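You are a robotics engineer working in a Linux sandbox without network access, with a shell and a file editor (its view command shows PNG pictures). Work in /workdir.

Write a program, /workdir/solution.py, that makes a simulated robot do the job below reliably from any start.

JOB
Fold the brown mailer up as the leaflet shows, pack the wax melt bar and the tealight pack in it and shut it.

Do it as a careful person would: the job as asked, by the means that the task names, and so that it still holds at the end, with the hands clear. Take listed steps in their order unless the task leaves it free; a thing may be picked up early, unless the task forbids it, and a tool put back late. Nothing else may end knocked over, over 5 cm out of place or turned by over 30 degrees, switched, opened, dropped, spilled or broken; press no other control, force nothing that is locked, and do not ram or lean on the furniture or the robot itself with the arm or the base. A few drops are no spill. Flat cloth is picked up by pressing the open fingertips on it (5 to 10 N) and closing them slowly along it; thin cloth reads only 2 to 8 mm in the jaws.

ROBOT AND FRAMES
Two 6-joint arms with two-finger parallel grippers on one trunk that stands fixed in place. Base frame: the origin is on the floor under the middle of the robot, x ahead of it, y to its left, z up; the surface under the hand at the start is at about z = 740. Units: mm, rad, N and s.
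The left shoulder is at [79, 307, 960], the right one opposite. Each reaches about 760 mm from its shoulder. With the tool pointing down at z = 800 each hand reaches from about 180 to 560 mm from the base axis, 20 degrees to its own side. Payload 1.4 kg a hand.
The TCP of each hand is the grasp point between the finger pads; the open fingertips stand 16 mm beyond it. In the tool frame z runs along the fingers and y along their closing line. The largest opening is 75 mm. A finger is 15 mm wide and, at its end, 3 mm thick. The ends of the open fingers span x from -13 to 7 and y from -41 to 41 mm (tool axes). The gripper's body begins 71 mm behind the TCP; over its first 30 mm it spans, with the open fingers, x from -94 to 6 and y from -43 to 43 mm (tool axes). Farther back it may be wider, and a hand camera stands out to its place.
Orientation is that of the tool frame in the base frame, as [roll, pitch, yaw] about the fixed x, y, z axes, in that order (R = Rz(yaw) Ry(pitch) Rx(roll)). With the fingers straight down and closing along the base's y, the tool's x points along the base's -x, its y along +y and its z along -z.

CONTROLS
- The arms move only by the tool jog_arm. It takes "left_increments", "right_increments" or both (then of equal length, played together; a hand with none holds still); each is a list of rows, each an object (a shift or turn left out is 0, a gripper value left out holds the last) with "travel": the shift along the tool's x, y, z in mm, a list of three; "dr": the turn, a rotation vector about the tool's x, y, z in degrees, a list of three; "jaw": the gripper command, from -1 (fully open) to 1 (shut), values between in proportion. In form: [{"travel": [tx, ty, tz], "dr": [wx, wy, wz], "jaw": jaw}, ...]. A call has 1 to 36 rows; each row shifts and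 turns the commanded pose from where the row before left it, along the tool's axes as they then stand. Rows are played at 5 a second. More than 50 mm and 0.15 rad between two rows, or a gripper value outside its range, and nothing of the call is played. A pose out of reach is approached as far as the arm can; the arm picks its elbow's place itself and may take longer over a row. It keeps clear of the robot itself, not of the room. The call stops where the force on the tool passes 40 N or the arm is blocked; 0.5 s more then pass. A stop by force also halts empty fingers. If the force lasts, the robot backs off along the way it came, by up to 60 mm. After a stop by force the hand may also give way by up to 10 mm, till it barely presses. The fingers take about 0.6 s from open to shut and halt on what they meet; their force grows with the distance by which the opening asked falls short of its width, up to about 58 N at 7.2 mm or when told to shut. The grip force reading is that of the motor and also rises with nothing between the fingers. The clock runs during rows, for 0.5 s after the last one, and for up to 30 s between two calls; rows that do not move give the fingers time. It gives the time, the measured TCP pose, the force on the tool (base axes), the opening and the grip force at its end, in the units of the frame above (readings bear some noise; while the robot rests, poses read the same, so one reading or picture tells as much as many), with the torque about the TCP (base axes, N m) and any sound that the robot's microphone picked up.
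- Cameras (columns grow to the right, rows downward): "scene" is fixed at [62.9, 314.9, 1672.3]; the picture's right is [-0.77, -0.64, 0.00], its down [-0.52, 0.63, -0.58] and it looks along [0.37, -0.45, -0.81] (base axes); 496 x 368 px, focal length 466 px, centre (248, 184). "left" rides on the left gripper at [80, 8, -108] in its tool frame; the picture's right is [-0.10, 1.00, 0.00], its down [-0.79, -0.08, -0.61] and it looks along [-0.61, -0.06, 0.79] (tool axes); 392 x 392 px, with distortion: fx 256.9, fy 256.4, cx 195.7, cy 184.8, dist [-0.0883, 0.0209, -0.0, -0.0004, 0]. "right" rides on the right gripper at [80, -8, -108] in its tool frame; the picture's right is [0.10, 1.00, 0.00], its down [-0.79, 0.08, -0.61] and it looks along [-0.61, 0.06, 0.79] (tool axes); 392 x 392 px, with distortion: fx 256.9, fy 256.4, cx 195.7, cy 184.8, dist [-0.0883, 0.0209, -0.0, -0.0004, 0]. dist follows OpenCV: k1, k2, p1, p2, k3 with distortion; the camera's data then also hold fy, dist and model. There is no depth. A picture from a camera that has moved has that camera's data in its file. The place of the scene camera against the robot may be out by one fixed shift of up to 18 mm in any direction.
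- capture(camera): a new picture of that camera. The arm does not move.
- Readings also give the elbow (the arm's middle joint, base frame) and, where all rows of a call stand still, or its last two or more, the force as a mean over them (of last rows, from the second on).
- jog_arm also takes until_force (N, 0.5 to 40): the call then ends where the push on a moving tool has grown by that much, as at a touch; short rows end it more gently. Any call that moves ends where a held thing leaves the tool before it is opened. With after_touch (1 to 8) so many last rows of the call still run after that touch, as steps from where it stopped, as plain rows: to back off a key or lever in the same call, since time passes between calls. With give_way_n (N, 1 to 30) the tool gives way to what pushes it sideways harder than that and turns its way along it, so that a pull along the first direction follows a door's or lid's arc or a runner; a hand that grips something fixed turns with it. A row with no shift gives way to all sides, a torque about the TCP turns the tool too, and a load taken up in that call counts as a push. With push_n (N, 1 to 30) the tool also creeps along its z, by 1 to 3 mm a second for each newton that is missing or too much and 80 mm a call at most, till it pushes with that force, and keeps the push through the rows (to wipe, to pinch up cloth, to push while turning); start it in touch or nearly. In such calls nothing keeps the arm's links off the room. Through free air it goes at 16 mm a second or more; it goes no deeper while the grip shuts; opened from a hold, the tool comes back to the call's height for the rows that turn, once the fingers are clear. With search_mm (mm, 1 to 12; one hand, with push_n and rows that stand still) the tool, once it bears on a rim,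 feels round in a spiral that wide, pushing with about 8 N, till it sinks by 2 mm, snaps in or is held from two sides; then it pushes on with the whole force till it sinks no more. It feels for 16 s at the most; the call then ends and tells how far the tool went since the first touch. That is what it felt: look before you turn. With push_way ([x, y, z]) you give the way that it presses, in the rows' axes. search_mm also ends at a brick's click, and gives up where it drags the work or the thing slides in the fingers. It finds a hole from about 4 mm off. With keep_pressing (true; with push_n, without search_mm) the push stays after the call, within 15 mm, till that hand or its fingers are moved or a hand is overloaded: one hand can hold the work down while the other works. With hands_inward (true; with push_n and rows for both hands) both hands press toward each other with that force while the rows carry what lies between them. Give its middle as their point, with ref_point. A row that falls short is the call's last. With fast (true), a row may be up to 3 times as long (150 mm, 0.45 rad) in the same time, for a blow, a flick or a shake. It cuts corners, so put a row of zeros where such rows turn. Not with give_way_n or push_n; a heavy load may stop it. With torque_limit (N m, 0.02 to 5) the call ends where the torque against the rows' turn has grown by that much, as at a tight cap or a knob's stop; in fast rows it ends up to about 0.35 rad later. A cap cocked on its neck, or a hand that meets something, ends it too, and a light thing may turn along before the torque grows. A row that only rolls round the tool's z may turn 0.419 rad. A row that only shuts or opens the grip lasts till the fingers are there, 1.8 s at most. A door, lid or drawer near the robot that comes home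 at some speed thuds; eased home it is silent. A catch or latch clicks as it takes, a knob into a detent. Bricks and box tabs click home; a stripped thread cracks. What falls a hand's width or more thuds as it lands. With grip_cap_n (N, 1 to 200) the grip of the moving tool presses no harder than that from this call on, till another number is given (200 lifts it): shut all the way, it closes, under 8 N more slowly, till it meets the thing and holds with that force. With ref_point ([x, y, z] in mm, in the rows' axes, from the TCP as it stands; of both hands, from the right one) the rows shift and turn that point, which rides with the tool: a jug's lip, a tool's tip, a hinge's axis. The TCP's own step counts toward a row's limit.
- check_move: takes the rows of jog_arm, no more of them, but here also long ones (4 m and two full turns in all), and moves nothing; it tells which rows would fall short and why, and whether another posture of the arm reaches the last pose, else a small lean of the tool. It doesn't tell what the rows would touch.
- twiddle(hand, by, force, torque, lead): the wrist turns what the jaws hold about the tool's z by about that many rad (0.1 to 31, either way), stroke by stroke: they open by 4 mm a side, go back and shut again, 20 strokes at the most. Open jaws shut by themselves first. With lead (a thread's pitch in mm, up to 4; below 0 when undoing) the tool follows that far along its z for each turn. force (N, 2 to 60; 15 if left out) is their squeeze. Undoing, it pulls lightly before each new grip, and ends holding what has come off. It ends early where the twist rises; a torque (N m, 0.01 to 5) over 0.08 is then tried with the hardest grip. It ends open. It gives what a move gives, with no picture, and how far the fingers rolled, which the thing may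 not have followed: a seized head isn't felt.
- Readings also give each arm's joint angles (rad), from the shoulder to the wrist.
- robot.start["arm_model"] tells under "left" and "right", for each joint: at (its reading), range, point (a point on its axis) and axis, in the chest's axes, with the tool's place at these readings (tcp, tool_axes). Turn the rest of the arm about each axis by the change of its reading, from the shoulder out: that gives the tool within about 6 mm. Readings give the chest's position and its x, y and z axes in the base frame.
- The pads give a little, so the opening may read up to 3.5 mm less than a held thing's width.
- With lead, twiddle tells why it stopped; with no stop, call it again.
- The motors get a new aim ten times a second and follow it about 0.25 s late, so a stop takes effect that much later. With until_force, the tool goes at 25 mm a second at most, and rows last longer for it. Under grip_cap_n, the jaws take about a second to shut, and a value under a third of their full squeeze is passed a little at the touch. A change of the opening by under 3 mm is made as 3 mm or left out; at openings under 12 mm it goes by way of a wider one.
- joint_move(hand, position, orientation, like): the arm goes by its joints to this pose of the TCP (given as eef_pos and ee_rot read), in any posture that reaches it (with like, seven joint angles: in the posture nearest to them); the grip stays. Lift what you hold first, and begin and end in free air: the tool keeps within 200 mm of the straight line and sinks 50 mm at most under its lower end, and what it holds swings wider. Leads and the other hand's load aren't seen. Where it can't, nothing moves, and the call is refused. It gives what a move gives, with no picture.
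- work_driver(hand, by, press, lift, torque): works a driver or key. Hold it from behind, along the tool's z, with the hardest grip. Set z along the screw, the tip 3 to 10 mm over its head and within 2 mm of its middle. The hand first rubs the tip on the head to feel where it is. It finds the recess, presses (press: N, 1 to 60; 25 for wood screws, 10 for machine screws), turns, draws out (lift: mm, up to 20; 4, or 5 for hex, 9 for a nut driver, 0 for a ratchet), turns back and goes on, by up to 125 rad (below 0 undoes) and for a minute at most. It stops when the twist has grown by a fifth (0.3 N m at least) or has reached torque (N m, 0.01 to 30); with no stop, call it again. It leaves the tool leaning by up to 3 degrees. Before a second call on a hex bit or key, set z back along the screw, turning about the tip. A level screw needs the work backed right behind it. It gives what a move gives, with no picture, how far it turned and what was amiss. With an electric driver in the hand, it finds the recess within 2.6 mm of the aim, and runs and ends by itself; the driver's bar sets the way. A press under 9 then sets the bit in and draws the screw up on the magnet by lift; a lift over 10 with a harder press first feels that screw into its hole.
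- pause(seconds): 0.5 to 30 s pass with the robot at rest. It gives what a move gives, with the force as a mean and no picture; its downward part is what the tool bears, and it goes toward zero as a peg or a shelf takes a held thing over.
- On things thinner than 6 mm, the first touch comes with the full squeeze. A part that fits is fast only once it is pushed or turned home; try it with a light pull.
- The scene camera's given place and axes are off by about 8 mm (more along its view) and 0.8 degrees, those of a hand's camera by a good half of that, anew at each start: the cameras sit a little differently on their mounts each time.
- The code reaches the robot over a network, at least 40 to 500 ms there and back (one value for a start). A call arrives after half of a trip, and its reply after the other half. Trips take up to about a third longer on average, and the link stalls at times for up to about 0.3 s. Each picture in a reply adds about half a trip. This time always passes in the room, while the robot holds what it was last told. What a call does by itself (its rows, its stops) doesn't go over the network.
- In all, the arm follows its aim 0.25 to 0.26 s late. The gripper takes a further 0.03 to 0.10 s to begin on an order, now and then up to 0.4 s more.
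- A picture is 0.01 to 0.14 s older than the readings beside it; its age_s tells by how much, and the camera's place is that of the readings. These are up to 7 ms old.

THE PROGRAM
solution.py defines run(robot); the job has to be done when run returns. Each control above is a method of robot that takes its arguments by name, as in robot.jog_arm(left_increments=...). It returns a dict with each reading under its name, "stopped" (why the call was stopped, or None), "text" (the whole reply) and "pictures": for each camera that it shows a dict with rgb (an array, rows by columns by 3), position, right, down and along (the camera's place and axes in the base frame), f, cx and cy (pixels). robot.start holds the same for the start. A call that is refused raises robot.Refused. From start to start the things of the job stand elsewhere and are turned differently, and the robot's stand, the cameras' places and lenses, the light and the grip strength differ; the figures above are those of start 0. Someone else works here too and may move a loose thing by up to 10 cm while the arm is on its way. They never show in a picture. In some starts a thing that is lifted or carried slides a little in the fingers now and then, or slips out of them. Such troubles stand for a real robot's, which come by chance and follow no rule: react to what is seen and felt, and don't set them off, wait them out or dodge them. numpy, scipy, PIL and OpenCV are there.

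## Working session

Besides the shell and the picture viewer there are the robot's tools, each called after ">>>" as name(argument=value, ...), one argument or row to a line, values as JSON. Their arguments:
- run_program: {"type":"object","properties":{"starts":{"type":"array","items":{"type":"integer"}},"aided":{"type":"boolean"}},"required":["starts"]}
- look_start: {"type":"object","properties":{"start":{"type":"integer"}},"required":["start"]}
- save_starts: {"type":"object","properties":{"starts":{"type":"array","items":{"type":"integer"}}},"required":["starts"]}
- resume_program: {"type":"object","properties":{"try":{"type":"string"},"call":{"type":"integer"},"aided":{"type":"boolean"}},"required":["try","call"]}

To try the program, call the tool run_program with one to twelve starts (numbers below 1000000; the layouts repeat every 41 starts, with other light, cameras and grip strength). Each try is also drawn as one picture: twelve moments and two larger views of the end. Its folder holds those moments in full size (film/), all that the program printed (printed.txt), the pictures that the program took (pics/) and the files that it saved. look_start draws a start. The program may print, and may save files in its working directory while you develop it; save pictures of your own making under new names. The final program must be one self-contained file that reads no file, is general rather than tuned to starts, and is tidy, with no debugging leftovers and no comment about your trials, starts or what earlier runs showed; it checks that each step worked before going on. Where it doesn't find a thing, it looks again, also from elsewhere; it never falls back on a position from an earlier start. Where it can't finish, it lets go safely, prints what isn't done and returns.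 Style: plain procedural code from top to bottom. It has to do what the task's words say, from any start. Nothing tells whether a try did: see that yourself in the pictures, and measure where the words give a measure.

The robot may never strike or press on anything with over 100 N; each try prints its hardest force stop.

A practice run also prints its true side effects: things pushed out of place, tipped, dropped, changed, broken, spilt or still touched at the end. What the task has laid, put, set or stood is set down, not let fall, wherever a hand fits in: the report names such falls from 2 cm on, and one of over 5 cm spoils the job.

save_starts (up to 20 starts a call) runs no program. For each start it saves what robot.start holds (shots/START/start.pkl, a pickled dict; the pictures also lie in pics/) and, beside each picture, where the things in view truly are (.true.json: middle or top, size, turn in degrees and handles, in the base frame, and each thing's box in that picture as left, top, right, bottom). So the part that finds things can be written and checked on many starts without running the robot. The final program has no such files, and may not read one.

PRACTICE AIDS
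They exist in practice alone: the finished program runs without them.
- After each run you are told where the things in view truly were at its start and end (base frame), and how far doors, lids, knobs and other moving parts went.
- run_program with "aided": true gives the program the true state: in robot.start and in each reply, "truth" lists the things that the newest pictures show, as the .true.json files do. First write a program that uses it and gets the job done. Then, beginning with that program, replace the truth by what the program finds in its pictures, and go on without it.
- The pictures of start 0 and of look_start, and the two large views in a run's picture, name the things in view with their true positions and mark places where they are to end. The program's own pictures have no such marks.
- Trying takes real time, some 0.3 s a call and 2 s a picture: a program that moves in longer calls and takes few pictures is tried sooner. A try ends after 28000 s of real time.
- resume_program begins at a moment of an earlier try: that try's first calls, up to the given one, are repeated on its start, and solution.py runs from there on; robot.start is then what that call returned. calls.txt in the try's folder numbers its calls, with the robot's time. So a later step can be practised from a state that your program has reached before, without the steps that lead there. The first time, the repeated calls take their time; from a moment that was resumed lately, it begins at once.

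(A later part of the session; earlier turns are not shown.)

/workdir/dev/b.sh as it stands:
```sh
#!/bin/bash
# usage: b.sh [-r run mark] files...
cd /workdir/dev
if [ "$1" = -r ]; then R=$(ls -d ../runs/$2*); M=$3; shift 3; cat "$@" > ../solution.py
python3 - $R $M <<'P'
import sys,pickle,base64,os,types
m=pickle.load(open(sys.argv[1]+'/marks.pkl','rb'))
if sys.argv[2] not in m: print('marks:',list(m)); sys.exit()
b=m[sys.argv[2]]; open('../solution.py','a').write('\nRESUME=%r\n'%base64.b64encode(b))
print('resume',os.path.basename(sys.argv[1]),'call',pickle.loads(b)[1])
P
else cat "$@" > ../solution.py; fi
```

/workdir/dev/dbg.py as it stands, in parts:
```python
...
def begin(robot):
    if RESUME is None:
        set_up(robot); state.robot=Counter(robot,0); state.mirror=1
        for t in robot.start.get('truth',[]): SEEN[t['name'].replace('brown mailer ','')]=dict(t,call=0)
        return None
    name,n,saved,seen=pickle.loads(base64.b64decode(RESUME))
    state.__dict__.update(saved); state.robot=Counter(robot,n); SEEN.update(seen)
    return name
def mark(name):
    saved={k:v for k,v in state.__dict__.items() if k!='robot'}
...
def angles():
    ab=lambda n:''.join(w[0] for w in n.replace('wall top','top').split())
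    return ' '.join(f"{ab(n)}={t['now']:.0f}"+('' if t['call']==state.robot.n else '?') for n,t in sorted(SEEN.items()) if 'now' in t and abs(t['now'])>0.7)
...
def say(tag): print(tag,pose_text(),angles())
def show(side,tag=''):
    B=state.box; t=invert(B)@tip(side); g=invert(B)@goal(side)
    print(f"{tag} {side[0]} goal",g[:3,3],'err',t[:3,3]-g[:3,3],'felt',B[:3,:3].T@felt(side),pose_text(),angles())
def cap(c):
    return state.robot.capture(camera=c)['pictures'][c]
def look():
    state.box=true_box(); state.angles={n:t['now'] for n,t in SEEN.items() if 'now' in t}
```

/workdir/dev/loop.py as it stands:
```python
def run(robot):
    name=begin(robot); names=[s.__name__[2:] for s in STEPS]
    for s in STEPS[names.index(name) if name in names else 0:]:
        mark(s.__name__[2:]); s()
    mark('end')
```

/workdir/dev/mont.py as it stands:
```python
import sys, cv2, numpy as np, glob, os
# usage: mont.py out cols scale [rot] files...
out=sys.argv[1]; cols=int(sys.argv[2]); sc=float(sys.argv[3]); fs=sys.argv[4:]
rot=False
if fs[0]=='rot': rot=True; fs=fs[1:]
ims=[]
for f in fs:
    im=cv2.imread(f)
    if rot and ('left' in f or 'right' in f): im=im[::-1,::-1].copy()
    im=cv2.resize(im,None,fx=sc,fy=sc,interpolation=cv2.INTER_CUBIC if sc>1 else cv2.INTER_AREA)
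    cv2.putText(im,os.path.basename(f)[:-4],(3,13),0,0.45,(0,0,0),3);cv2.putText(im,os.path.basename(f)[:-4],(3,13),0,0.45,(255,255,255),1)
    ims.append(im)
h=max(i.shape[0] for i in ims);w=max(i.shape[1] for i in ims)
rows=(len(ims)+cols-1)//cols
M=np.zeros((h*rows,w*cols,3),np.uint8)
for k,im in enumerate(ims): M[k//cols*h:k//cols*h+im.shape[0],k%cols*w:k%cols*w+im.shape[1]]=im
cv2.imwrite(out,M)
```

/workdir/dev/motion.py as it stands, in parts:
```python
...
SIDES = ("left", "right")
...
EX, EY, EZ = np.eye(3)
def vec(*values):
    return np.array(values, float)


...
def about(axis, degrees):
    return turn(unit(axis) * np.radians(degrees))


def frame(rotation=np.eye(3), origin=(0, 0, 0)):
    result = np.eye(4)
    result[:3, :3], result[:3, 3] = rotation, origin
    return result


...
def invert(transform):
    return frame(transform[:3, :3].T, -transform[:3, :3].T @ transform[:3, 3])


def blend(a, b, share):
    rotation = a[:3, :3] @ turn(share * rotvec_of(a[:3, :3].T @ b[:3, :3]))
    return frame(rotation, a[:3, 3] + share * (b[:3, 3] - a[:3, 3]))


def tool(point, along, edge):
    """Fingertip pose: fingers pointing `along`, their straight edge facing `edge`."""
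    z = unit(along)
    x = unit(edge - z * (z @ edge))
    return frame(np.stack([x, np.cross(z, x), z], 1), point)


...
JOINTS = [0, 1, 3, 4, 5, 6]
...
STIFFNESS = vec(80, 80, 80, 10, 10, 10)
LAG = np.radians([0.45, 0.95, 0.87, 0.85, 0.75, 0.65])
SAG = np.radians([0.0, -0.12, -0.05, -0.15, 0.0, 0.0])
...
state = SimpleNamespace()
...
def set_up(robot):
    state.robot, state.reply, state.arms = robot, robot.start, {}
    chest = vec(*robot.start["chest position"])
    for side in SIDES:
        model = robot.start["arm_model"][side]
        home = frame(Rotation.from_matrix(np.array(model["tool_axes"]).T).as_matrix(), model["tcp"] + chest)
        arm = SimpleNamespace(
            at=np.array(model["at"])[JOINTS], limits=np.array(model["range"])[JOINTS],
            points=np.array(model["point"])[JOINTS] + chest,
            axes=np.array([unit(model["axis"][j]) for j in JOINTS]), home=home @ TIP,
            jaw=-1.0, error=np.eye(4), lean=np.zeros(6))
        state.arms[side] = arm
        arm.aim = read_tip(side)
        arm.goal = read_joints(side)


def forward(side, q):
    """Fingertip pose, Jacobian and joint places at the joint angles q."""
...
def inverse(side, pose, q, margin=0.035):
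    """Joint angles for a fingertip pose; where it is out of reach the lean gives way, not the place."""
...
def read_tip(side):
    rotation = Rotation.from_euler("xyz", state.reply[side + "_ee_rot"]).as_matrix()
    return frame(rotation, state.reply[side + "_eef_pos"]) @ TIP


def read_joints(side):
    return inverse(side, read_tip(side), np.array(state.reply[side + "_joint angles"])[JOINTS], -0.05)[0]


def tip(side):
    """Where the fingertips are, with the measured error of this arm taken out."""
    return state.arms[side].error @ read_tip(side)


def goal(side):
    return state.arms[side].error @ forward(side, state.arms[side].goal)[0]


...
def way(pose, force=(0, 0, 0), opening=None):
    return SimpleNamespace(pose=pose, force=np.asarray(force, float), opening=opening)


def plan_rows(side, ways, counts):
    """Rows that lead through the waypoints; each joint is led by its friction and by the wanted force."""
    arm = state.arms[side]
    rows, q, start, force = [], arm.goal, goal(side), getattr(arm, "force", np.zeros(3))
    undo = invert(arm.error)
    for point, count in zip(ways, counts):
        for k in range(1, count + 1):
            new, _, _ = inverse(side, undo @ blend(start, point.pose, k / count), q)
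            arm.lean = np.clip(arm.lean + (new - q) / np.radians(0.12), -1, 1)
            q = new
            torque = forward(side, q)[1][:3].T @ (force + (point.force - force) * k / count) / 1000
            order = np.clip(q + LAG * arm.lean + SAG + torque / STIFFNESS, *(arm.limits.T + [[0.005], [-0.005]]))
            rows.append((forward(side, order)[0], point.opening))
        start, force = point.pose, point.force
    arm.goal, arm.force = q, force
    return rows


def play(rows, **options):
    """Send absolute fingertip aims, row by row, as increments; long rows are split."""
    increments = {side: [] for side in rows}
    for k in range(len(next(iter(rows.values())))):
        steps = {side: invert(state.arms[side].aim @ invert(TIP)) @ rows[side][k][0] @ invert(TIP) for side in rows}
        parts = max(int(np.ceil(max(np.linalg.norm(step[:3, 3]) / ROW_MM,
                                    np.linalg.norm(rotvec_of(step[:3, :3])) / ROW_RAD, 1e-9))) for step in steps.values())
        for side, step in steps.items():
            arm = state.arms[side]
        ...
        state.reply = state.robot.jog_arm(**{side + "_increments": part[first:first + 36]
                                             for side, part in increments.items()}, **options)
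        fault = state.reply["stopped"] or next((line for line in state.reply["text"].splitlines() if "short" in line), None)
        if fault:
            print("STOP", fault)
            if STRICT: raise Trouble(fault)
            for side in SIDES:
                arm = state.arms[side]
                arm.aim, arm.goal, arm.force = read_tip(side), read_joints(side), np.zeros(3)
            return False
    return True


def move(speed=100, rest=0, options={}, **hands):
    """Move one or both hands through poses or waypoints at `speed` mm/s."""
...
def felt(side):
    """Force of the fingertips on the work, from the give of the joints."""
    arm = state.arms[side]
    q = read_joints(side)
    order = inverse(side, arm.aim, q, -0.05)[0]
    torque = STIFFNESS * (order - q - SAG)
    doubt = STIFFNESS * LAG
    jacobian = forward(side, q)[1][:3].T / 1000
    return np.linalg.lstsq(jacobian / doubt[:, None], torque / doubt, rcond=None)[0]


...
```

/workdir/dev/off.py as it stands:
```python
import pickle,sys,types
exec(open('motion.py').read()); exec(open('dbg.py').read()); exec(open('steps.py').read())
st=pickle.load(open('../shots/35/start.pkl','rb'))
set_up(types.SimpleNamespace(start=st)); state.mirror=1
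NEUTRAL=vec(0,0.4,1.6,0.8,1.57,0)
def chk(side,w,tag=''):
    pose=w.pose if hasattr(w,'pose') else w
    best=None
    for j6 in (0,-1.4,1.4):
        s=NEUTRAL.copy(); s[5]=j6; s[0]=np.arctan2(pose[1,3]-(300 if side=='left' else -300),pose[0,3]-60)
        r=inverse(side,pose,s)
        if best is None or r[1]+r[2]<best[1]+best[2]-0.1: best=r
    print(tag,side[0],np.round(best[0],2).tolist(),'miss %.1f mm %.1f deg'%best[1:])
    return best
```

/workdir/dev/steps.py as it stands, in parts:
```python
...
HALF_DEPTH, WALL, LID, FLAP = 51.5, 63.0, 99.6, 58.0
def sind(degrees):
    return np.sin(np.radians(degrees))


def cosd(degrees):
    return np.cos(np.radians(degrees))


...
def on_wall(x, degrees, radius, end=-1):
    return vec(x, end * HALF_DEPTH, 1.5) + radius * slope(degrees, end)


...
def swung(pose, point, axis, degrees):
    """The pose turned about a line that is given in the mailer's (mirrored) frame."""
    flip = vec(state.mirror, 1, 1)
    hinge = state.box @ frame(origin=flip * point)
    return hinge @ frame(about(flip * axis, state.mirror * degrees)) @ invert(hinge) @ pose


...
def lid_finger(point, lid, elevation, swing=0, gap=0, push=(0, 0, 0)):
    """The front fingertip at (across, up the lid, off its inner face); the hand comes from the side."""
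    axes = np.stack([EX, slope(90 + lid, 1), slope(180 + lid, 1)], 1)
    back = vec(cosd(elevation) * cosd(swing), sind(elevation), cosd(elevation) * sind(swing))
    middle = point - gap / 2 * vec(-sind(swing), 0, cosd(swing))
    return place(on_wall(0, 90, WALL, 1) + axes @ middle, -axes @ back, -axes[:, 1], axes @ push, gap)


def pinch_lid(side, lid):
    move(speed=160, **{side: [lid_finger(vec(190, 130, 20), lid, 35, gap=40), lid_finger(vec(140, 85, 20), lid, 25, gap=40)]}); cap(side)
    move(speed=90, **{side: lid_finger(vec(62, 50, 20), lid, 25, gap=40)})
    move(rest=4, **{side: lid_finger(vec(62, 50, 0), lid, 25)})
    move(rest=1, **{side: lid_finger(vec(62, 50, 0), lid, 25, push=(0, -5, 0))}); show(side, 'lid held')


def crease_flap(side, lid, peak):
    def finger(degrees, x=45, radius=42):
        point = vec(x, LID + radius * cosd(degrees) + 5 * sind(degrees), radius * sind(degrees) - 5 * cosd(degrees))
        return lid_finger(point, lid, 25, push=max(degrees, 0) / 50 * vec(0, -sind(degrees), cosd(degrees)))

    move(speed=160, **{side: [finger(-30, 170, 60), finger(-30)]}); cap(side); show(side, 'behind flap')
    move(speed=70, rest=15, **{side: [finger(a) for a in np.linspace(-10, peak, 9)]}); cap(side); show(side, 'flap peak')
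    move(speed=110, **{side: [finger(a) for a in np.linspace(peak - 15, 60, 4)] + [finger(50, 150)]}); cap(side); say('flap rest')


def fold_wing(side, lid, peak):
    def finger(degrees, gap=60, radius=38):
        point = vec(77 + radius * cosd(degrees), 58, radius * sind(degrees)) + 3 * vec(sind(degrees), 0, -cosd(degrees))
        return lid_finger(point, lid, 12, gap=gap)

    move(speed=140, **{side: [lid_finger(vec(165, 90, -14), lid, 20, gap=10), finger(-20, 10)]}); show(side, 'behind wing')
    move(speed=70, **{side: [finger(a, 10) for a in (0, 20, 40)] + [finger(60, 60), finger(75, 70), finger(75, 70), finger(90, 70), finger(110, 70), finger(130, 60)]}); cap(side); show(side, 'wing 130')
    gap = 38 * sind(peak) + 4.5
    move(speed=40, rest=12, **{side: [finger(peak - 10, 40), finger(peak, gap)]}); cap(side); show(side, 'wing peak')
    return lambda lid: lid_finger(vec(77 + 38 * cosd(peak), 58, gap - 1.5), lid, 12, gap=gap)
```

```bash
cd /workdir/dev; python3 - <<'P'
s=open('motion.py').read()
s=s.replace("jaw=-1.0, error=np.eye(4), lean=np.zeros(6))","jaw=-1.0, error=np.eye(4), lean=np.zeros(6), trim=np.zeros(6), force=np.zeros(3))")
old=s[s.index("def plan_rows"):s.index("def play")]
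new='''def order_for(side, q, force=np.zeros(3)):
    """The aim that brings the joints to q: each is led by its friction and by the wanted force."""
    arm = state.arms[side]
    arm.lean = np.clip(arm.lean + (q - arm.goal) / np.radians(0.12), -1, 1)
    arm.goal, arm.force = q, force
    torque = forward(side, q)[1][:3].T @ force / 1000
    order = q + LAG * arm.lean + SAG + arm.trim + torque / STIFFNESS
    return forward(side, np.clip(order, *(arm.limits.T + [[0.005], [-0.005]])))[0]


def plan_rows(side, ways, counts):
    """Rows that lead along straight lines through the waypoints."""
    arm = state.arms[side]
    rows, start, force = [], goal(side), arm.force
    undo = invert(arm.error)
    for point, count in zip(ways, counts):
        for k in range(1, count + 1):
            q, miss, lean = inverse(side, undo @ blend(start, point.pose, k / count), arm.goal)
            rows.append((order_for(side, q, force + (point.force - force) * k / count), point.opening))
        if miss > 2 or lean > 6 or q[4] < 0.25: print('IK', side, 'miss %.0f lean %.0f' % (miss, lean), np.round(q, 2).tolist())
        start, force = point.pose, point.force
    return rows


def posture(side, pose):
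    """Joint angles for a pose, found from the middle of the joints' ranges."""
    pose = invert(state.arms[side].error) @ pose
    offset = pose[:3, 3] - state.arms[side].points[0]
    swing = np.arctan2(offset[1], offset[0]) * state.arms[side].axes[0, 2]
    found = [inverse(side, pose, vec(swing, 0.4, 1.7, 0.6, 1.3, roll)) for roll in (0, -1.4, 1.4)]
    return min(found, key=lambda result: round(result[1] + result[2]))


def fly(speed=220, **hands):
    """Go through free air by the joints; the fingertips keep above the straight line between both ends."""
    ends = {side: way(point) if isinstance(point, np.ndarray) else point for side, point in hands.items()}
    joints = {side: (state.arms[side].goal, posture(side, end.pose)[0]) for side, end in ends.items()}
    spans = [max(np.linalg.norm((ends[side].pose - goal(side))[:3, 3]), 170 * np.abs(b - a).max()) for side, (a, b) in joints.items()]
    shares = np.linspace(0, 1, 2 + int(max(spans) / (speed / 5)))[1:]
    rows = {side: [] for side in ends}
    for side, (a, b) in joints.items():
        first, last = forward(side, a)[0][:3, 3], forward(side, b)[0][:3, 3]
        for share in shares:
            q = a + share * (b - a)
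            pose = frame(forward(side, q)[0][:3, :3], first + share * (last - first))
            rows[side].append((order_for(side, inverse(side, pose, q)[0]), ends[side].opening))
    done = play(rows)
    for side in ends:
        settle(side)
    return done


def settle(side):
    """In free air: learn by how much the joints stand off their goal, and make up for it."""
    arm = state.arms[side]
    off = arm.goal - read_joints(side)
    miss = np.linalg.norm((goal(side) - tip(side))[:3, 3])
    print('settle', side, 'miss %.1f' % miss, 'off', np.degrees(off), 'trim', np.degrees(arm.trim), 'q', np.round(arm.goal, 2).tolist())
    arm.trim = arm.trim + np.sign(off) * np.maximum(np.abs(off) - 0.4 * LAG, 0)


'''
s=s.replace(old,new)
s=s.replace("torque = STIFFNESS * (order - q - SAG)","torque = STIFFNESS * (order - q - SAG - arm.trim)")
s=s.replace("arm.aim, arm.goal, arm.force = read_tip(side), read_joints(side), np.zeros(3)","arm.aim, arm.goal, arm.force, arm.trim = read_tip(side), read_joints(side), np.zeros(3), np.zeros(6)")
open('motion.py','w').write(s)
s=open('dbg.py').read()
s=s.replace("    return name\ndef mark","    for a in state.arms.values(): a.__dict__.setdefault('trim',np.zeros(6))\n    return name\ndef mark")
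open('dbg.py','w').write(s)
s=open('steps.py').read()
old=s[s.index("def pinch_lid"):]
new='''def pinch_lid(side, lid):
    fly(**{side: lid_finger(vec(190, 130, 20), lid, 35, 5, gap=40)})
    move(speed=120, **{side: lid_finger(vec(150, 92, 25), lid, 25, 5, gap=40)}); settle(side); cap(side)
    move(speed=90, **{side: lid_finger(vec(62, 50, 20), lid, 25, 5, gap=40)})
    move(rest=4, **{side: lid_finger(vec(62, 50, 0), lid, 25, 0)})
    move(rest=1, **{side: lid_finger(vec(62, 50, 0), -5, 25, push=(0, -5, 0))}); show(side, 'lid held')


def crease_flap(side, lid, peak):
    def finger(degrees, x=45, radius=42):
        point = vec(x, LID + radius * cosd(degrees) + 5 * sind(degrees), radius * sind(degrees) - 5 * cosd(degrees))
        return lid_finger(point, lid, 25, 5, push=max(degrees, 0) / 50 * vec(0, -sind(degrees), cosd(degrees)))

    fly(**{side: finger(-30, 150, 50)})
    move(speed=120, **{side: finger(-30)}); cap(side); show(side, 'behind flap')
    move(speed=70, rest=15, **{side: [finger(a) for a in np.linspace(-10, peak, 9)]}); cap(side); show(side, 'flap peak')
    move(speed=110, **{side: [finger(a) for a in np.linspace(peak - 15, 60, 4)] + [finger(50, 150)]}); cap(side); say('flap rest')


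def fold_wing(side, lid, peak):
    def finger(degrees, gap=60, radius=36):
        point = vec(77 + radius * cosd(degrees), 48, radius * sind(degrees)) + 3 * vec(sind(degrees), 0, -cosd(degrees))
        return lid_finger(point, lid, 22, 5, gap=gap)

    move(speed=140, **{side: lid_finger(vec(160, 68, -14), lid, 22, 5, gap=10)}); settle(side)
    move(speed=100, **{side: finger(-22, 10)}); show(side, 'behind wing')
    move(speed=70, **{side: [finger(a, 10) for a in (0, 20, 40)] + [finger(60, 60), finger(75, 70), finger(75, 70), finger(90, 70), finger(110, 70), finger(130, 60)]}); cap(side); show(side, 'wing 130')
    gap = 36 * sind(peak) + 4.5
    move(speed=40, rest=12, **{side: [finger(peak - 10, 40), finger(peak, gap)]}); cap(side); show(side, 'wing peak')
'''
s=s.replace(old,new); open('steps.py','w').write(s)
P
cat > e24.py <<'P'
STRICT=False
def s_end():
    cap('scene'); look(); state.lid=-5
    state.mirror=-1; pinch_lid('left',state.angles['lid']); cap('left'); look()
    state.mirror=1; crease_flap('right',state.lid,135)
def s_wing():
    state.mirror=1; look(); fold_wing('right',state.lid,158)
def s_wing2():
    state.mirror=-1
    move(speed=100,left=[lid_finger(vec(62,50,20),state.lid,25,gap=40)]*2+[lid_finger(vec(150,80,20),state.lid,25,gap=40)]); cap('left'); say('left off'); look()
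    fold_wing('left',state.lid,158)
def s_carry():
    paths={}
    for side in SIDES:
        state.mirror=1; g=goal(side)
        paths[side]=[swung(g,on_wall(0,90,WALL,1),EX,a) for a in np.linspace(0,50-state.lid,8)]
    move(speed=60,rest=8,**paths); cap('scene'); show('left'); show('right')
    for side,m in (('right',1),('left',-1)):
        state.mirror=m
        move(speed=50,**{side:[lid_finger(vec(50,56,28),50,22,gap=40),lid_finger(vec(80,72,34),50,22,gap=46),lid_finger(vec(130,90,34),50,22,gap=46)]}); cap(side); show(side,'out')
    cap('scene'); say('free')
STEPS=[s_end,s_wing,s_wing2,s_carry]
P
python3 - <<'P'
import pickle,types,os
os.chdir('/workdir/dev'); exec(open('off.py').read())
for s in SIDES: print(state.arms[s].axes[0], state.arms[s].points[0], posture(s,tool(vec(400,0,800),-EZ,-EX)))
P
./b.sh -r 052 end motion.py dbg.py steps.py e24.py loop.py
```

```text
[ 0.  0. -1.] [ 59.9 300.1 919.1] (array([0.7, 1. , 1. , 1.1, 1.6, 0.7]), np.float64(9.84908937452931e-05), np.float64(0.0009280154297912598))
[0. 0. 1.] [  59.9 -299.9  919.1] (array([0.7, 1. , 1. , 1.1, 1.6, 0.7]), np.float64(9.673530377964199e-05), np.float64(0.0009177673555901373))
resume 052_start35 call 272
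```

>>> resume_program(
  try="052_start35",
  call=272,
  aided=true,
)

```text
start 35: the program ran to its end; ended at 607 s after 36 calls; force stops 0; side effects: order box left dust is still touched; picture: runs/054_start35/film.png
truly, at the start (base frame, mm): brown mailer middle [486.0, 11.0, 741.0], turned -92.0 degrees; wax melt bar middle [470.0, 294.0, 749.0], turned -107.0 degrees; brown mailer inside top [490.0, 10.0, 743.0], turned -92.0 degrees; tealight pack middle [482.0, -339.0, 749.0], turned -95.0 degrees; brown mailer left front ear middle [407.0, 120.0, 741.0], turned to -0.0 degrees (shut 90.0, open 0.0); brown mailer front wall middle [403.0, 13.0, 741.0], turned to 0.0 degrees (shut 90.0, open 0.0); brown mailer left outer wall middle [489.0, 130.0, 741.0], turned to -0.0 degrees (shut 90.0, open 0.0); brown mailer left wall top middle [490.0, 165.0, 741.0], turned to -0.0 degrees (shut 90.0, open 0.0); brown mailer left inner wall middle [491.0, 199.0, 741.0], turned to -0.0 degrees (shut 90.0, open 0.0); brown mailer right front ear middle [401.0, -95.0, 741.0], turned to -0.0 degrees (shut 90.0, open 0.0); brown mailer left back ear middle [570.0, 116.0, 741.0], turned to 0.0 degrees (shut 90.0, open 0.0); brown mailer back wall middle [569.0, 8.0, 741.0], turned to -0.0 degrees (shut 90.0, open 0.0); brown mailer right outer wall middle [482.0, -109.0, 741.0], turned to -0.0 degrees (shut 90.0, open 0.0); brown mailer right wall top middle [481.0, -144.0, 741.0], turned to -0.0 degrees (shut 90.0, open 0.0); brown mailer right back ear middle [564.0, -99.0, 741.0], turned to 0.0 degrees (shut 90.0, open 0.0); brown mailer right inner wall middle [480.0, -178.0, 741.0], turned to -0.0 degrees (shut 90.0, open 0.0)
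truly, at the end (base frame, mm): brown mailer middle [379.0, -10.0, 741.0], turned -64.0 degrees; wax melt bar middle [361.0, -12.0, 771.0], turned -79.0 degrees; brown mailer left lid wing middle [360.0, 92.0, 849.0], turned to 1.8 degrees (shut 90.0, open 0.0); brown mailer left wall top middle [342.0, 67.0, 804.0], turned to 94.5 degrees (shut 90.0, open 0.0); brown mailer right lid wing middle [447.0, -88.0, 849.0], turned to -1.3 degrees (shut 90.0, open 0.0); brown mailer left outer wall middle [340.0, 70.0, 773.0], turned to 89.6 degrees (shut 90.0, open 0.0); brown mailer right wall top middle [415.0, -87.0, 805.0], turned to 86.2 degrees (shut 90.0, open 0.0); brown mailer left inner wall middle [343.0, 63.0, 773.0], turned to 84.8 degrees (shut 90.0, open 0.0); brown mailer lid middle [404.0, 2.0, 849.0], turned to 25.4 degrees (shut 90.0, open 0.0); brown mailer right outer wall middle [417.0, -90.0, 773.0], turned to 89.6 degrees (shut 90.0, open 0.0); brown mailer tuck flap middle [372.0, -13.0, 919.0], turned to -0.3 degrees (shut 90.0, open 0.0); brown mailer back wall middle [424.0, 12.0, 773.0], turned to 91.2 degrees (shut 90.0, open 0.0); brown mailer front wall middle [332.0, -32.0, 773.0], turned to 89.5 degrees (shut 90.0, open 0.0); lavender pane middle [653.0, 470.0, 807.0], turned -90.0 degrees
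truly, parts that move: brown mailer left front ear turns from 90 (shut) to 0 (open) degrees: -0 at the start, -0 to 89.5 on the way, 89.4 at the end; brown mailer front wall turns from 90 (shut) to 0 (open) degrees: 0 at the start, 0 to 89.5 on the way, 89.5 at the end; brown mailer left outer wall turns from 90 (shut) to 0 (open) degrees: -0 at the start, -0 to 89.6 on the way, 89.6 at the end; brown mailer left wall top turns from 90 (shut) to 0 (open) degrees: -0 at the start, -0 to 94.5 on the way, 94.5 at the end; brown mailer left inner wall turns from 90 (shut) to 0 (open) degrees: -0 at the start, -0 to 96.8 on the way, 84.8 at the end; brown mailer right front ear turns from 90 (shut) to 0 (open) degrees: -0 at the start, -0 to 89.5 on the way, 89.5 at the end; brown mailer left back ear turns from 90 (shut) to 0 (open) degrees: 0 at the start, 0 to 89.5 on the way, 89.5 at the end; brown mailer back wall turns from 90 (shut) to 0 (open) degrees: -0 at the start, -0 to 91.2 on the way, 91.2 at the end
6.9 off [ 0.5  0.3  0.6 -3.5 -0.1  4.2] trim [-0.5 -1.2  1.2 -1.3 -1.9 -1.4] q [-0.1, 0.7, 1.56, 0.92, 0.39, -1.51]
behind wing r goal [109.7  76.9 110.5] err [-6.6 -1.9 -0.1] felt [ 0.8  0.8 -1.2] [419 -28 741 y-87 t0] bw=91 fw=90 lbe=90? lfe=89 liw=97 llw=2 low=90 lt=82 l=-7 rbe=90? rfe=90? riw=98 rlw=-1 row=90 rt=81 tf=1
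wing 130 r goal [ 58.8  56.1 112.3] err [-5.6 -2.5  9.6] felt [-1.3  1.4 -3. ] [417 -28 741 y-88 t0] bw=91 fw=90 lbe=90 lfe=89 liw=97 llw=3 low=90 lt=82 l=-7 rbe=90? rfe=90? riw=98 rlw=1 row=90 rt=81 tf=1
wing peak r goal [ 45.5  48.4 113. ] err [-3.2  2.4  4.6] felt [-0.4 -0.1 -2.2] [412 -24 741 y-92 t0] bw=91 fw=90 lbe=90 lfe=89 liw=97 llw=6 low=90 lt=83 l=-6 rbe=90? rfe=90? riw=98 row=90 rt=81 tf=2
left off [412 -24 742 y-92 t0] bw=91 fw=90 lbe=90 lfe=89? liw=97 low=90 lt=83 l=-6 rbe=90? rfe=90 riw=98 row=90 rt=81 tf=2
settle left miss 13.0 off [ 0.5  0.4  0.2  3.1  0.5 -1.7] trim [ 0.  -0.9 -0.7 -2.9 -2.   1.2] q [0.03, 0.73, 1.5, 0.79, 0.39, -1.35]
behind wing l goal [-109.7   76.9  110.5] err [ 2.  -7.  -0.3] felt [ 1.8  1.9 -2.1] [410 -25 741 y-92 t0] bw=91 fw=90? lbe=90 lfe=89 liw=97 llw=2 low=90 lt=83 l=-6 rbe=90? rfe=90 riw=98 row=90 rt=81 tf=2
wing 130 l goal [-58.8  56.1 112.3] err [ 2.  -1.6  4.7] felt [ 2.3  1.4 -2.2] [386 -33 742 y-76 t0] bw=91 fw=90 lbe=90 lfe=90 liw=97 llw=3 low=90 lt=83 l=-6 rbe=90? rfe=90? riw=98 rlw=8 row=90 rt=81 tf=1
wing peak l goal [-45.5  48.4 113. ] err [ 2.7 -2.3  0.7] felt [ 0.8  1.  -1. ] [384 -34 742 y-77 t0] bw=91 fw=90 lbe=90 lfe=90 liw=97 llw=1 low=90 lt=83 l=-6 rbe=90? rfe=90? riw=98 rlw=6 row=90 rt=81 tf=2
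 l goal [-45.5  10.   89.8] err [ 4.6  1.  18.9] felt [ 2.1  2.8 -1.4] [376 -27 742 y-78 t0]? bw=91 fw=90 lbe=90 lfe=89 liw=87 llw=5 low=90 lt=92 l=44 rbe=90? rfe=90? riw=95 row=90 rt=85
 r goal [48.6  9.5 89. ] err [  3.6 -12.5   8.7] felt [-14.3  12.   -7.3] [376 -27 742 y-78 t0]? bw=91 fw=90 lbe=90 lfe=89 liw=87 llw=5 low=90 lt=92 l=44 rbe=90? rfe=90? riw=95 row=90 rt=85
out r goal [130.  -24.5 113.9] err [ 0.2 -3.4 12.4] felt [-2.8  3.4 -0.8] [376 -27 742 y-78 t0]? bw=91 fw=90 lbe=90 lfe=89 liw=87 llw=4 low=90 lt=92 l=45 rbe=90? rfe=90? riw=95? row=90 rt=85
out l goal [-130.   -24.5  113.9] err [ 1.7 -3.6  3.9] felt [-2.4 -0.1  2.8] [379 -10 741 y-64 t0] bw=91 fw=90 lbe=90 lfe=89 liw=85 llw=2 low=90 lt=94 l=25 rbe=90? rfe=90? riw=95? rlw=-1 row=90 rt=86
free [379 -10 741 y-64 t0] bw=91 fw=90 lbe=90 lfe=89 liw=85 llw=2 low=90 lt=94 l=25 rbe=90? rfe=90? riw=95? rlw=-1 row=90 rt=86
```

```bash
cd /workdir/runs; cut -c1-200 054_start35/printed.txt | sed -e 's/ bw=.*llw/ llw/; s/low=.*lt=8.//; s/rbe=.*riw=[0-9?]*//; s/row=.*rt=8.//' | head -14
```

```text
settle left miss 15.8 off [ 0.1 -0.4 -1.8  0.3 -1.9 -2.2] trim [0. 0. 0. 0. 0. 0.] q [0.0, 0.93, 0.81, 1.5, 0.6, -1.29]
settle left miss 8.8 off [ 0.2 -1.3  1.2 -3.2 -0.7  3.4] trim [ 0.   0.  -1.5  0.  -1.6 -1.9] q [0.04, 0.76, 1.32, 0.96, 0.44, -1.1]
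lid held l goal [-62.   55.9 114.3] err [ -5.   -8.9 -16.8] felt [ 2.2  1.4 -4.7] [422 -24 741 y-84 t0] llw=-1  l=-9  
settle right miss 11.7 off [-0.7 -1.5  1.5 -1.7 -2.2 -1.6] trim [0. 0. 0. 0. 0. 0.] q [-0.02, 0.94, 0.8, 1.5, 0.45, -1.6]
behind flap r goal [ 45.   88.4 195.3] err [-7.1 -2.2 -1.3] felt [ 0.   2.4 -0.8] [423 -25 741 y-84 t0] bw=91 fw=89 lbe=90? lfe=89 liw=97  l=-8   tf=-1
flap peak r goal [ 45.   24.8 140.6] err [ 4.9 17.5 12. ] felt [-2.7  1.3 -5.1] [410 -22 741 y-96 t0] llw=9  l=-3   tf
flap rest [411 -27 742 y-92 t0] llw=4  l=-7   tf=1
settle right miss 6.9 off [ 0.5  0.3  0.6 -3.5 -0.1  4.2] trim [-0.5 -1.2  1.2 -1.3 -1.9 -1.4] q [-0.1, 0.7, 1.56, 0.92, 0.39, -1.51]
behind wing r goal [109.7  76.9 110.5] err [-6.6 -1.9 -0.1] felt [ 0.8  0.8 -1.2] [419 -28 741 y-87 t0] llw=2  l=-7  rlw=-1 row=90 r
wing 130 r goal [ 58.8  56.1 112.3] err [-5.6 -2.5  9.6] felt [-1.3  1.4 -3. ] [417 -28 741 y-88 t0] llw=3  l=-7  rlw=1  
wing peak r goal [ 45.5  48.4 113. ] err [-3.2  2.4  4.6] felt [-0.4 -0.1 -2.2] [412 -24 741 y-92 t0] llw=6  l=-6   tf=2
left off [412 -24 742 y-92 t0] bw=91 fw=90 lbe=90 lfe=89? liw=97  l=-6   tf=2
settle left miss 13.0 off [ 0.5  0.4  0.2  3.1  0.5 -1.7] trim [ 0.  -0.9 -0.7 -2.9 -2.   1.2] q [0.03, 0.73, 1.5, 0.79, 0.39, -1.35]
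behind wing l goal [-109.7   76.9  110.5] err [ 2.  -7.  -0.3] felt [ 1.8  1.9 -2.1] [410 -25 741 y-92 t0] llw=2  l=-6   
```

```bash
cd /workdir/dev; P=../runs/054_start35/pics; ls $P/*.png | tr '\n' ' '; python3 mont.py ../v/m.png 4 0.8 rot $(ls $P/*.png | sed -n '3,10p')
```

```text
../runs/054_start35/pics/332_left.png ../runs/054_start35/pics/333_scene.png ../runs/054_start35/pics/336_left.png ../runs/054_start35/pics/340_left.png ../runs/054_start35/pics/343_right.png ../runs/054_start35/pics/345_right.png ../runs/054_start35/pics/348_right.png ../runs/054_start35/pics/352_right.png ../runs/054_start35/pics/354_right.png ../runs/054_start35/pics/356_left.png ../runs/054_start35/pics/360_left.png ../runs/054_start35/pics/362_left.png ../runs/054_start35/pics/365_scene.png ../runs/054_start35/pics/367_right.png ../runs/054_start35/pics/369_left.png ../runs/054_start35/pics/370_scene.png 
```

View /workdir/v/m.png

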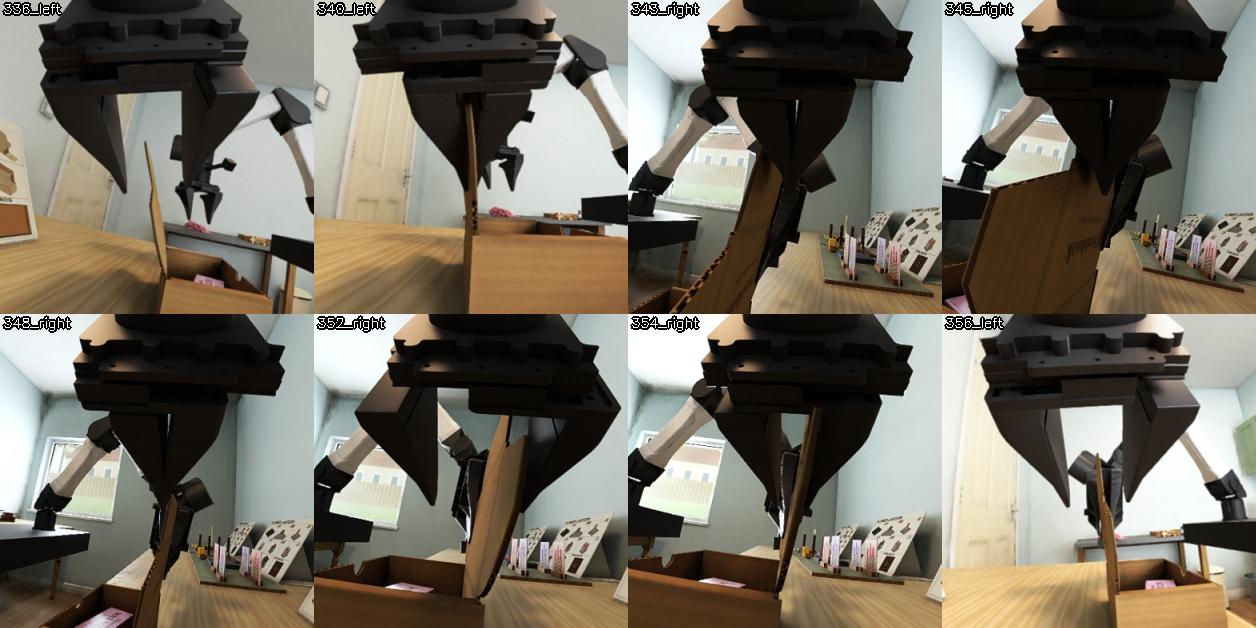

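```bash
cd /workdir/dev; cat > e25.py <<'P'
STRICT=False
def run(robot):
    begin(robot); rng=np.random.default_rng(int(abs(robot.start['left_eef_pos'][0])*10)); log=[]
    for k in range(36):
        hands={}
        for side,sign in zip(SIDES,(1,-1)):
            while True:
                el=rng.uniform(12,90); az=rng.uniform(-15,105)
                along=vec(cosd(el)*cosd(az),-sign*cosd(el)*sind(az),-sind(el))
                p=vec(rng.uniform(360,500),sign*rng.uniform(170,280),rng.uniform(900,950))
                pose=tool(p,along,-EZ-0.3*EX)@frame(about(EZ,rng.uniform(-80,80)))
                q,m,l=posture(side,pose)
                if m+l<0.5 and q[4]>0.3: break
            hands[side]=pose
        for a in state.arms.values(): a.trim=np.zeros(6)
        ok=fly(**hands)
        for side in SIDES:
            a=state.arms[side]; q=read_joints(side)
            log.append((side,ok,a.goal.copy(),inverse(side,a.aim,a.goal,-0.05)[0],q,a.lean.copy(),np.array(state.reply[side+'_joint angles'])[JOINTS]))
    pickle.dump((log,{s:state.arms[s] for s in SIDES}),open('cal.pkl','wb'))
P
sed -i "s/^    print('settle'/    if VERBOSE: print('settle'/" motion.py; echo "VERBOSE=False" >> dbg.py
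./b.sh motion.py dbg.py steps.py e25.py
```

```text
(no output)
```

>>> run_program(
  starts=[35,3,12],
  aided=true,
)

```text
start 35: the program ran to its end; ended at 127 s after 36 calls; force stops 0; side effects: none; picture: runs/055_start35/film.png
truly, at the start (base frame, mm): brown mailer middle [486.0, 11.0, 741.0], turned -92.0 degrees; wax melt bar middle [470.0, 294.0, 749.0], turned -107.0 degrees; brown mailer inside top [490.0, 10.0, 743.0], turned -92.0 degrees; tealight pack middle [482.0, -339.0, 749.0], turned -95.0 degrees; brown mailer left front ear middle [407.0, 120.0, 741.0], turned to -0.0 degrees (shut 90.0, open 0.0); brown mailer front wall middle [403.0, 13.0, 741.0], turned to 0.0 degrees (shut 90.0, open 0.0); brown mailer left outer wall middle [489.0, 130.0, 741.0], turned to -0.0 degrees (shut 90.0, open 0.0); brown mailer left wall top middle [490.0, 165.0, 741.0], turned to -0.0 degrees (shut 90.0, open 0.0); brown mailer left inner wall middle [491.0, 199.0, 741.0], turned to -0.0 degrees (shut 90.0, open 0.0); brown mailer right front ear middle [401.0, -95.0, 741.0], turned to -0.0 degrees (shut 90.0, open 0.0); brown mailer left back ear middle [570.0, 116.0, 741.0], turned to 0.0 degrees (shut 90.0, open 0.0); brown mailer back wall middle [569.0, 8.0, 741.0], turned to -0.0 degrees (shut 90.0, open 0.0); brown mailer right outer wall middle [482.0, -109.0, 741.0], turned to -0.0 degrees (shut 90.0, open 0.0); brown mailer right wall top middle [481.0, -144.0, 741.0], turned to -0.0 degrees (shut 90.0, open 0.0); brown mailer right back ear middle [564.0, -99.0, 741.0], turned to 0.0 degrees (shut 90.0, open 0.0); brown mailer right inner wall middle [480.0, -178.0, 741.0], turned to -0.0 degrees (shut 90.0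, open 0.0)
truly, at the end (base frame, mm): brown mailer middle [486.0, 11.0, 741.0], turned -92.0 degrees; wax melt bar middle [470.0, 294.0, 749.0], turned -107.0 degrees; brown mailer inside top [490.0, 10.0, 743.0], turned -92.0 degrees; tealight pack middle [482.0, -339.0, 749.0], turned -95.0 degrees; brown mailer left inner wall middle [491.0, 199.0, 741.0], turned to -0.0 degrees (shut 90.0, open 0.0); brown mailer right inner wall middle [480.0, -178.0, 741.0], turned to -0.0 degrees (shut 90.0, open 0.0); brown mailer left wall top middle [490.0, 165.0, 741.0], turned to -0.0 degrees (shut 90.0, open 0.0); brown mailer right wall top middle [481.0, -144.0, 741.0], turned to -0.0 degrees (shut 90.0, open 0.0); brown mailer right outer wall middle [482.0, -109.0, 741.0], turned to -0.0 degrees (shut 90.0, open 0.0); brown mailer left outer wall middle [489.0, 130.0, 741.0], turned to -0.0 degrees (shut 90.0, open 0.0); brown mailer left front ear middle [407.0, 120.0, 741.0], turned to -0.0 degrees (shut 90.0, open 0.0); brown mailer right front ear middle [401.0, -95.0, 741.0], turned to -0.0 degrees (shut 90.0, open 0.0); brown mailer right back ear middle [564.0, -99.0, 741.0], turned to 0.0 degrees (shut 90.0, open 0.0); brown mailer left back ear middle [570.0, 116.0, 741.0], turned to 0.0 degrees (shut 90.0, open 0.0); brown mailer front wall middle [403.0, 13.0, 741.0], turned to 0.0 degrees (shut 90.0, open 0.0); brown mailer right lid wing middle [647.0, -94.0, 741.0], turned to 0.0 degrees (shut 90.0, open 0.0)
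truly, parts that move: brown mailer left front ear turns from 90 (shut) to 0 (open) degrees: -0 at the start, -0 to -0 on the way, -0 at the end; brown mailer front wall turns from 90 (shut) to 0 (open) degrees: 0 at the start, 0 to 0 on the way, 0 at the end; brown mailer left outer wall turns from 90 (shut) to 0 (open) degrees: -0 at the start, -0 to -0 on the way, -0 at the end; brown mailer left wall top turns from 90 (shut) to 0 (open) degrees: -0 at the start, -0 to -0 on the way, -0 at the end; brown mailer left inner wall turns from 90 (shut) to 0 (open) degrees: -0 at the start, -0 to -0 on the way, -0 at the end; brown mailer right front ear turns from 90 (shut) to 0 (open) degrees: -0 at the start, -0 to -0 on the way, -0 at the end; brown mailer left back ear turns from 90 (shut) to 0 (open) degrees: 0 at the start, 0 to 0 on the way, 0 at the end; brown mailer back wall turns from 90 (shut) to 0 (open) degrees: -0 at the start, -0 to -0 on the way, -0 at the end

start 3: the program ran to its end; ended at 133 s after 36 calls; force stops 0; side effects: none; picture: runs/055_start3/film.png
truly, at the start (base frame, mm): brown mailer middle [396.0, -69.0, 741.0], turned -105.0 degrees; wax melt bar middle [384.0, 268.0, 749.0], turned -115.0 degrees; brown mailer inside top [400.0, -70.0, 743.0], turned -105.0 degrees; tealight pack middle [397.0, -419.0, 749.0], turned -85.0 degrees; brown mailer right inner wall middle [346.0, -251.0, 741.0], turned to -0.0 degrees (shut 90.0, open 0.0); brown mailer right wall top middle [355.0, -218.0, 741.0], turned to -0.0 degrees (shut 90.0, open 0.0); brown mailer right outer wall middle [364.0, -185.0, 741.0], turned to -0.0 degrees (shut 90.0, open 0.0); brown mailer right front ear middle [289.0, -151.0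, 741.0], turned to -0.0 degrees (shut 90.0, open 0.0); brown mailer right back ear middle [446.0, -194.0, 741.0], turned to 0.0 degrees (shut 90.0, open 0.0); brown mailer left front ear middle [346.0, 56.0, 741.0], turned to -0.0 degrees (shut 90.0, open 0.0); brown mailer right lid wing middle [528.0, -209.0, 741.0], turned to 0.0 degrees (shut 90.0, open 0.0); brown mailer front wall middle [316.0, -47.0, 741.0], turned to 0.0 degrees (shut 90.0, open 0.0); brown mailer back wall middle [476.0, -91.0, 741.0], turned to -0.0 degrees (shut 90.0, open 0.0); brown mailer left outer wall middle [428.0, 47.0, 741.0], turned to -0.0 degrees (shut 90.0, open 0.0); brown mailer left wall top middle [437.0, 80.0, 741.0], turned to -0.0 degrees (shut 90.0, open 0.0); brown mailer left inner wall middle [446.0, 113.0, 741.0], turned to -0.0 degrees (shut 90.0, open 0.0)
truly, at the end (base frame, mm): brown mailer middle [396.0, -69.0, 741.0], turned -105.0 degrees; wax melt bar middle [384.0, 268.0, 749.0], turned -115.0 degrees; brown mailer inside top [400.0, -70.0, 743.0], turned -105.0 degrees; tealight pack middle [397.0, -419.0, 749.0], turned -85.0 degrees; brown mailer right back ear middle [446.0, -194.0, 741.0], turned to 0.0 degrees (shut 90.0, open 0.0); brown mailer right lid wing middle [528.0, -209.0, 741.0], turned to 0.0 degrees (shut 90.0, open 0.0); brown mailer right wall top middle [355.0, -218.0, 741.0], turned to -0.0 degrees (shut 90.0, open 0.0); brown mailer right inner wall middle [346.0, -251.0, 741.0], turned to -0.0 degrees (shut 90.0, open 0.0); brown mailer left inner wall middle [446.0, 113.0, 741.0], turned to -0.0 degrees (shut 90.0, open 0.0); brown mailer right outer wall middle [364.0, -185.0, 741.0], turned to -0.0 degrees (shut 90.0,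 open 0.0); brown mailer left wall top middle [437.0, 80.0, 741.0], turned to -0.0 degrees (shut 90.0, open 0.0); brown mailer left front ear middle [346.0, 56.0, 741.0], turned to -0.0 degrees (shut 90.0, open 0.0); brown mailer back wall middle [476.0, -91.0, 741.0], turned to -0.0 degrees (shut 90.0, open 0.0); brown mailer left outer wall middle [428.0, 47.0, 741.0], turned to -0.0 degrees (shut 90.0, open 0.0); brown mailer lid middle [555.0, -112.0, 741.0], turned to -0.0 degrees (shut 90.0, open 0.0); brown mailer right front ear middle [289.0, -151.0, 741.0], turned to -0.0 degrees (shut 90.0, open 0.0)
truly, parts that move: brown mailer right inner wall turns from 90 (shut) to 0 (open) degrees: -0 at the start, -0 to -0 on the way, -0 at the end; brown mailer right wall top turns from 90 (shut) to 0 (open) degrees: -0 at the start, -0 to -0 on the way, -0 at the end; brown mailer right outer wall turns from 90 (shut) to 0 (open) degrees: -0 at the start, -0 to -0 on the way, -0 at the end; brown mailer right front ear turns from 90 (shut) to 0 (open) degrees: -0 at the start, -0 to -0 on the way, -0 at the end; brown mailer right back ear turns from 90 (shut) to 0 (open) degrees: 0 at the start, 0 to 0 on the way, 0 at the end; brown mailer left front ear turns from 90 (shut) to 0 (open) degrees: -0 at the start, -0 to -0 on the way, -0 at the end; brown mailer right lid wing turns from 90 (shut) to 0 (open) degrees: 0 at the start, 0 to 0 on the way, 0 at the end; brown mailer front wall turns from 90 (shut) to 0 (open) degrees: 0 at the start, 0 to 0 on the way, 0 at the end

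start 12: the program ran to its end; ended at 129 s after 36 calls; force stops 0; side effects: none; picture: runs/055_start12/film.png
truly, at the start (base frame, mm): brown mailer middle [361.0, -154.0, 741.0], turned -60.0 degrees; wax melt bar middle [349.0, 264.0, 749.0], turned -127.0 degrees; brown mailer inside top [364.0, -152.0, 743.0], turned -60.0 degrees; tealight pack middle [375.0, -413.0, 749.0], turned -87.0 degrees; brown mailer left inner wall middle [268.0, 10.0, 741.0], turned to -0.0 degrees (shut 90.0, open 0.0); brown mailer left wall top middle [285.0, -19.0, 741.0], turned to -0.0 degrees (shut 90.0, open 0.0); brown mailer left outer wall middle [302.0, -50.0, 741.0], turned to -0.0 degrees (shut 90.0, open 0.0); brown mailer left back ear middle [379.0, -20.0, 741.0], turned to 0.0 degrees (shut 90.0, open 0.0); brown mailer left front ear middle [237.0, -101.0, 741.0], turned to -0.0 degrees (shut 90.0, open 0.0); brown mailer right front ear middle [343.0, -288.0, 741.0], turned to -0.0 degrees (shut 90.0, open 0.0); brown mailer front wall middle [289.0, -195.0, 741.0], turned to 0.0 degrees (shut 90.0, open 0.0); brown mailer left lid wing middle [454.0, 14.0, 741.0], turned to 0.0 degrees (shut 90.0, open 0.0); brown mailer right outer wall middle [420.0, -259.0, 741.0], turned to -0.0 degrees (shut 90.0, open 0.0); brown mailer right wall top middle [437.0, -289.0, 741.0], turned to -0.0 degrees (shut 90.0, open 0.0); brown mailer right inner wall middle [454.0, -318.0, 741.0], turned to -0.0 degrees (shut 90.0, open 0.0); brown mailer back wall middle [433.0, -113.0, 741.0], turned to -0.0 degrees (shut 90.0, open 0.0)
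truly, at the end (base frame, mm): brown mailer middle [361.0, -154.0, 741.0], turned -60.0 degrees; wax melt bar middle [349.0, 264.0, 749.0], turned -127.0 degrees; brown mailer inside top [364.0, -152.0, 743.0], turned -60.0 degrees; tealight pack middle [375.0, -413.0, 749.0], turned -87.0 degrees; brown mailer right back ear middle [485.0, -207.0, 741.0], turned to 0.0 degrees (shut 90.0, open 0.0); lavender pane middle [503.0, 420.0, 807.0], turned -90.0 degrees; brown mailer right outer wall middle [420.0, -259.0, 741.0], turned to -0.0 degrees (shut 90.0, open 0.0); brown mailer right lid wing middle [553.0, -160.0, 741.0], turned to 0.0 degrees (shut 90.0, open 0.0); brown mailer right wall top middle [437.0, -289.0, 741.0], turned to -0.0 degrees (shut 90.0, open 0.0); brown mailer back wall middle [433.0, -113.0, 741.0], turned to -0.0 degrees (shut 90.0, open 0.0); brown mailer right inner wall middle [454.0, -318.0, 741.0], turned to -0.0 degrees (shut 90.0, open 0.0); brown mailer lid middle [504.0, -73.0, 741.0], turned to -0.0 degrees (shut 90.0, open 0.0); heather pane middle [623.0, 420.0, 807.0], turned -90.0 degrees; brown mailer right front ear middle [343.0, -288.0, 741.0], turned to -0.0 degrees (shut 90.0, open 0.0); brown mailer left lid wing middle [454.0, 14.0, 741.0], turned to 0.0 degrees (shut 90.0, open 0.0); brown mailer front wall middle [289.0, -195.0, 741.0], turned to 0.0 degrees (shut 90.0, open 0.0)
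truly, parts that move: brown mailer left inner wall turns from 90 (shut) to 0 (open) degrees: -0 at the start, -0 to -0 on the way, -0 at the end; brown mailer left wall top turns from 90 (shut) to 0 (open) degrees: -0 at the start, -0 to -0 on the way, -0 at the end; brown mailer left outer wall turns from 90 (shut) to 0 (open) degrees: -0 at the start, -0 to -0 on the way, -0 at the end; brown mailer left back ear turns from 90 (shut) to 0 (open) degrees: 0 at the start, 0 to 0 on the way, 0 at the end; brown mailer left front ear turns from 90 (shut) to 0 (open) degrees: -0 at the start, -0 to -0 on the way, -0 at the end; brown mailer right front ear turns from 90 (shut) to 0 (open) degrees: -0 at the start, -0 to -0 on the way, -0 at the end; brown mailer front wall turns from 90 (shut) to 0 (open) degrees: 0 at the start, 0 to 0 on the way, 0 at the end; brown mailer left lid wing turns from 90 (shut) to 0 (open) degrees: 0 at the start, 0 to 0 on the way, 0 at the end
```

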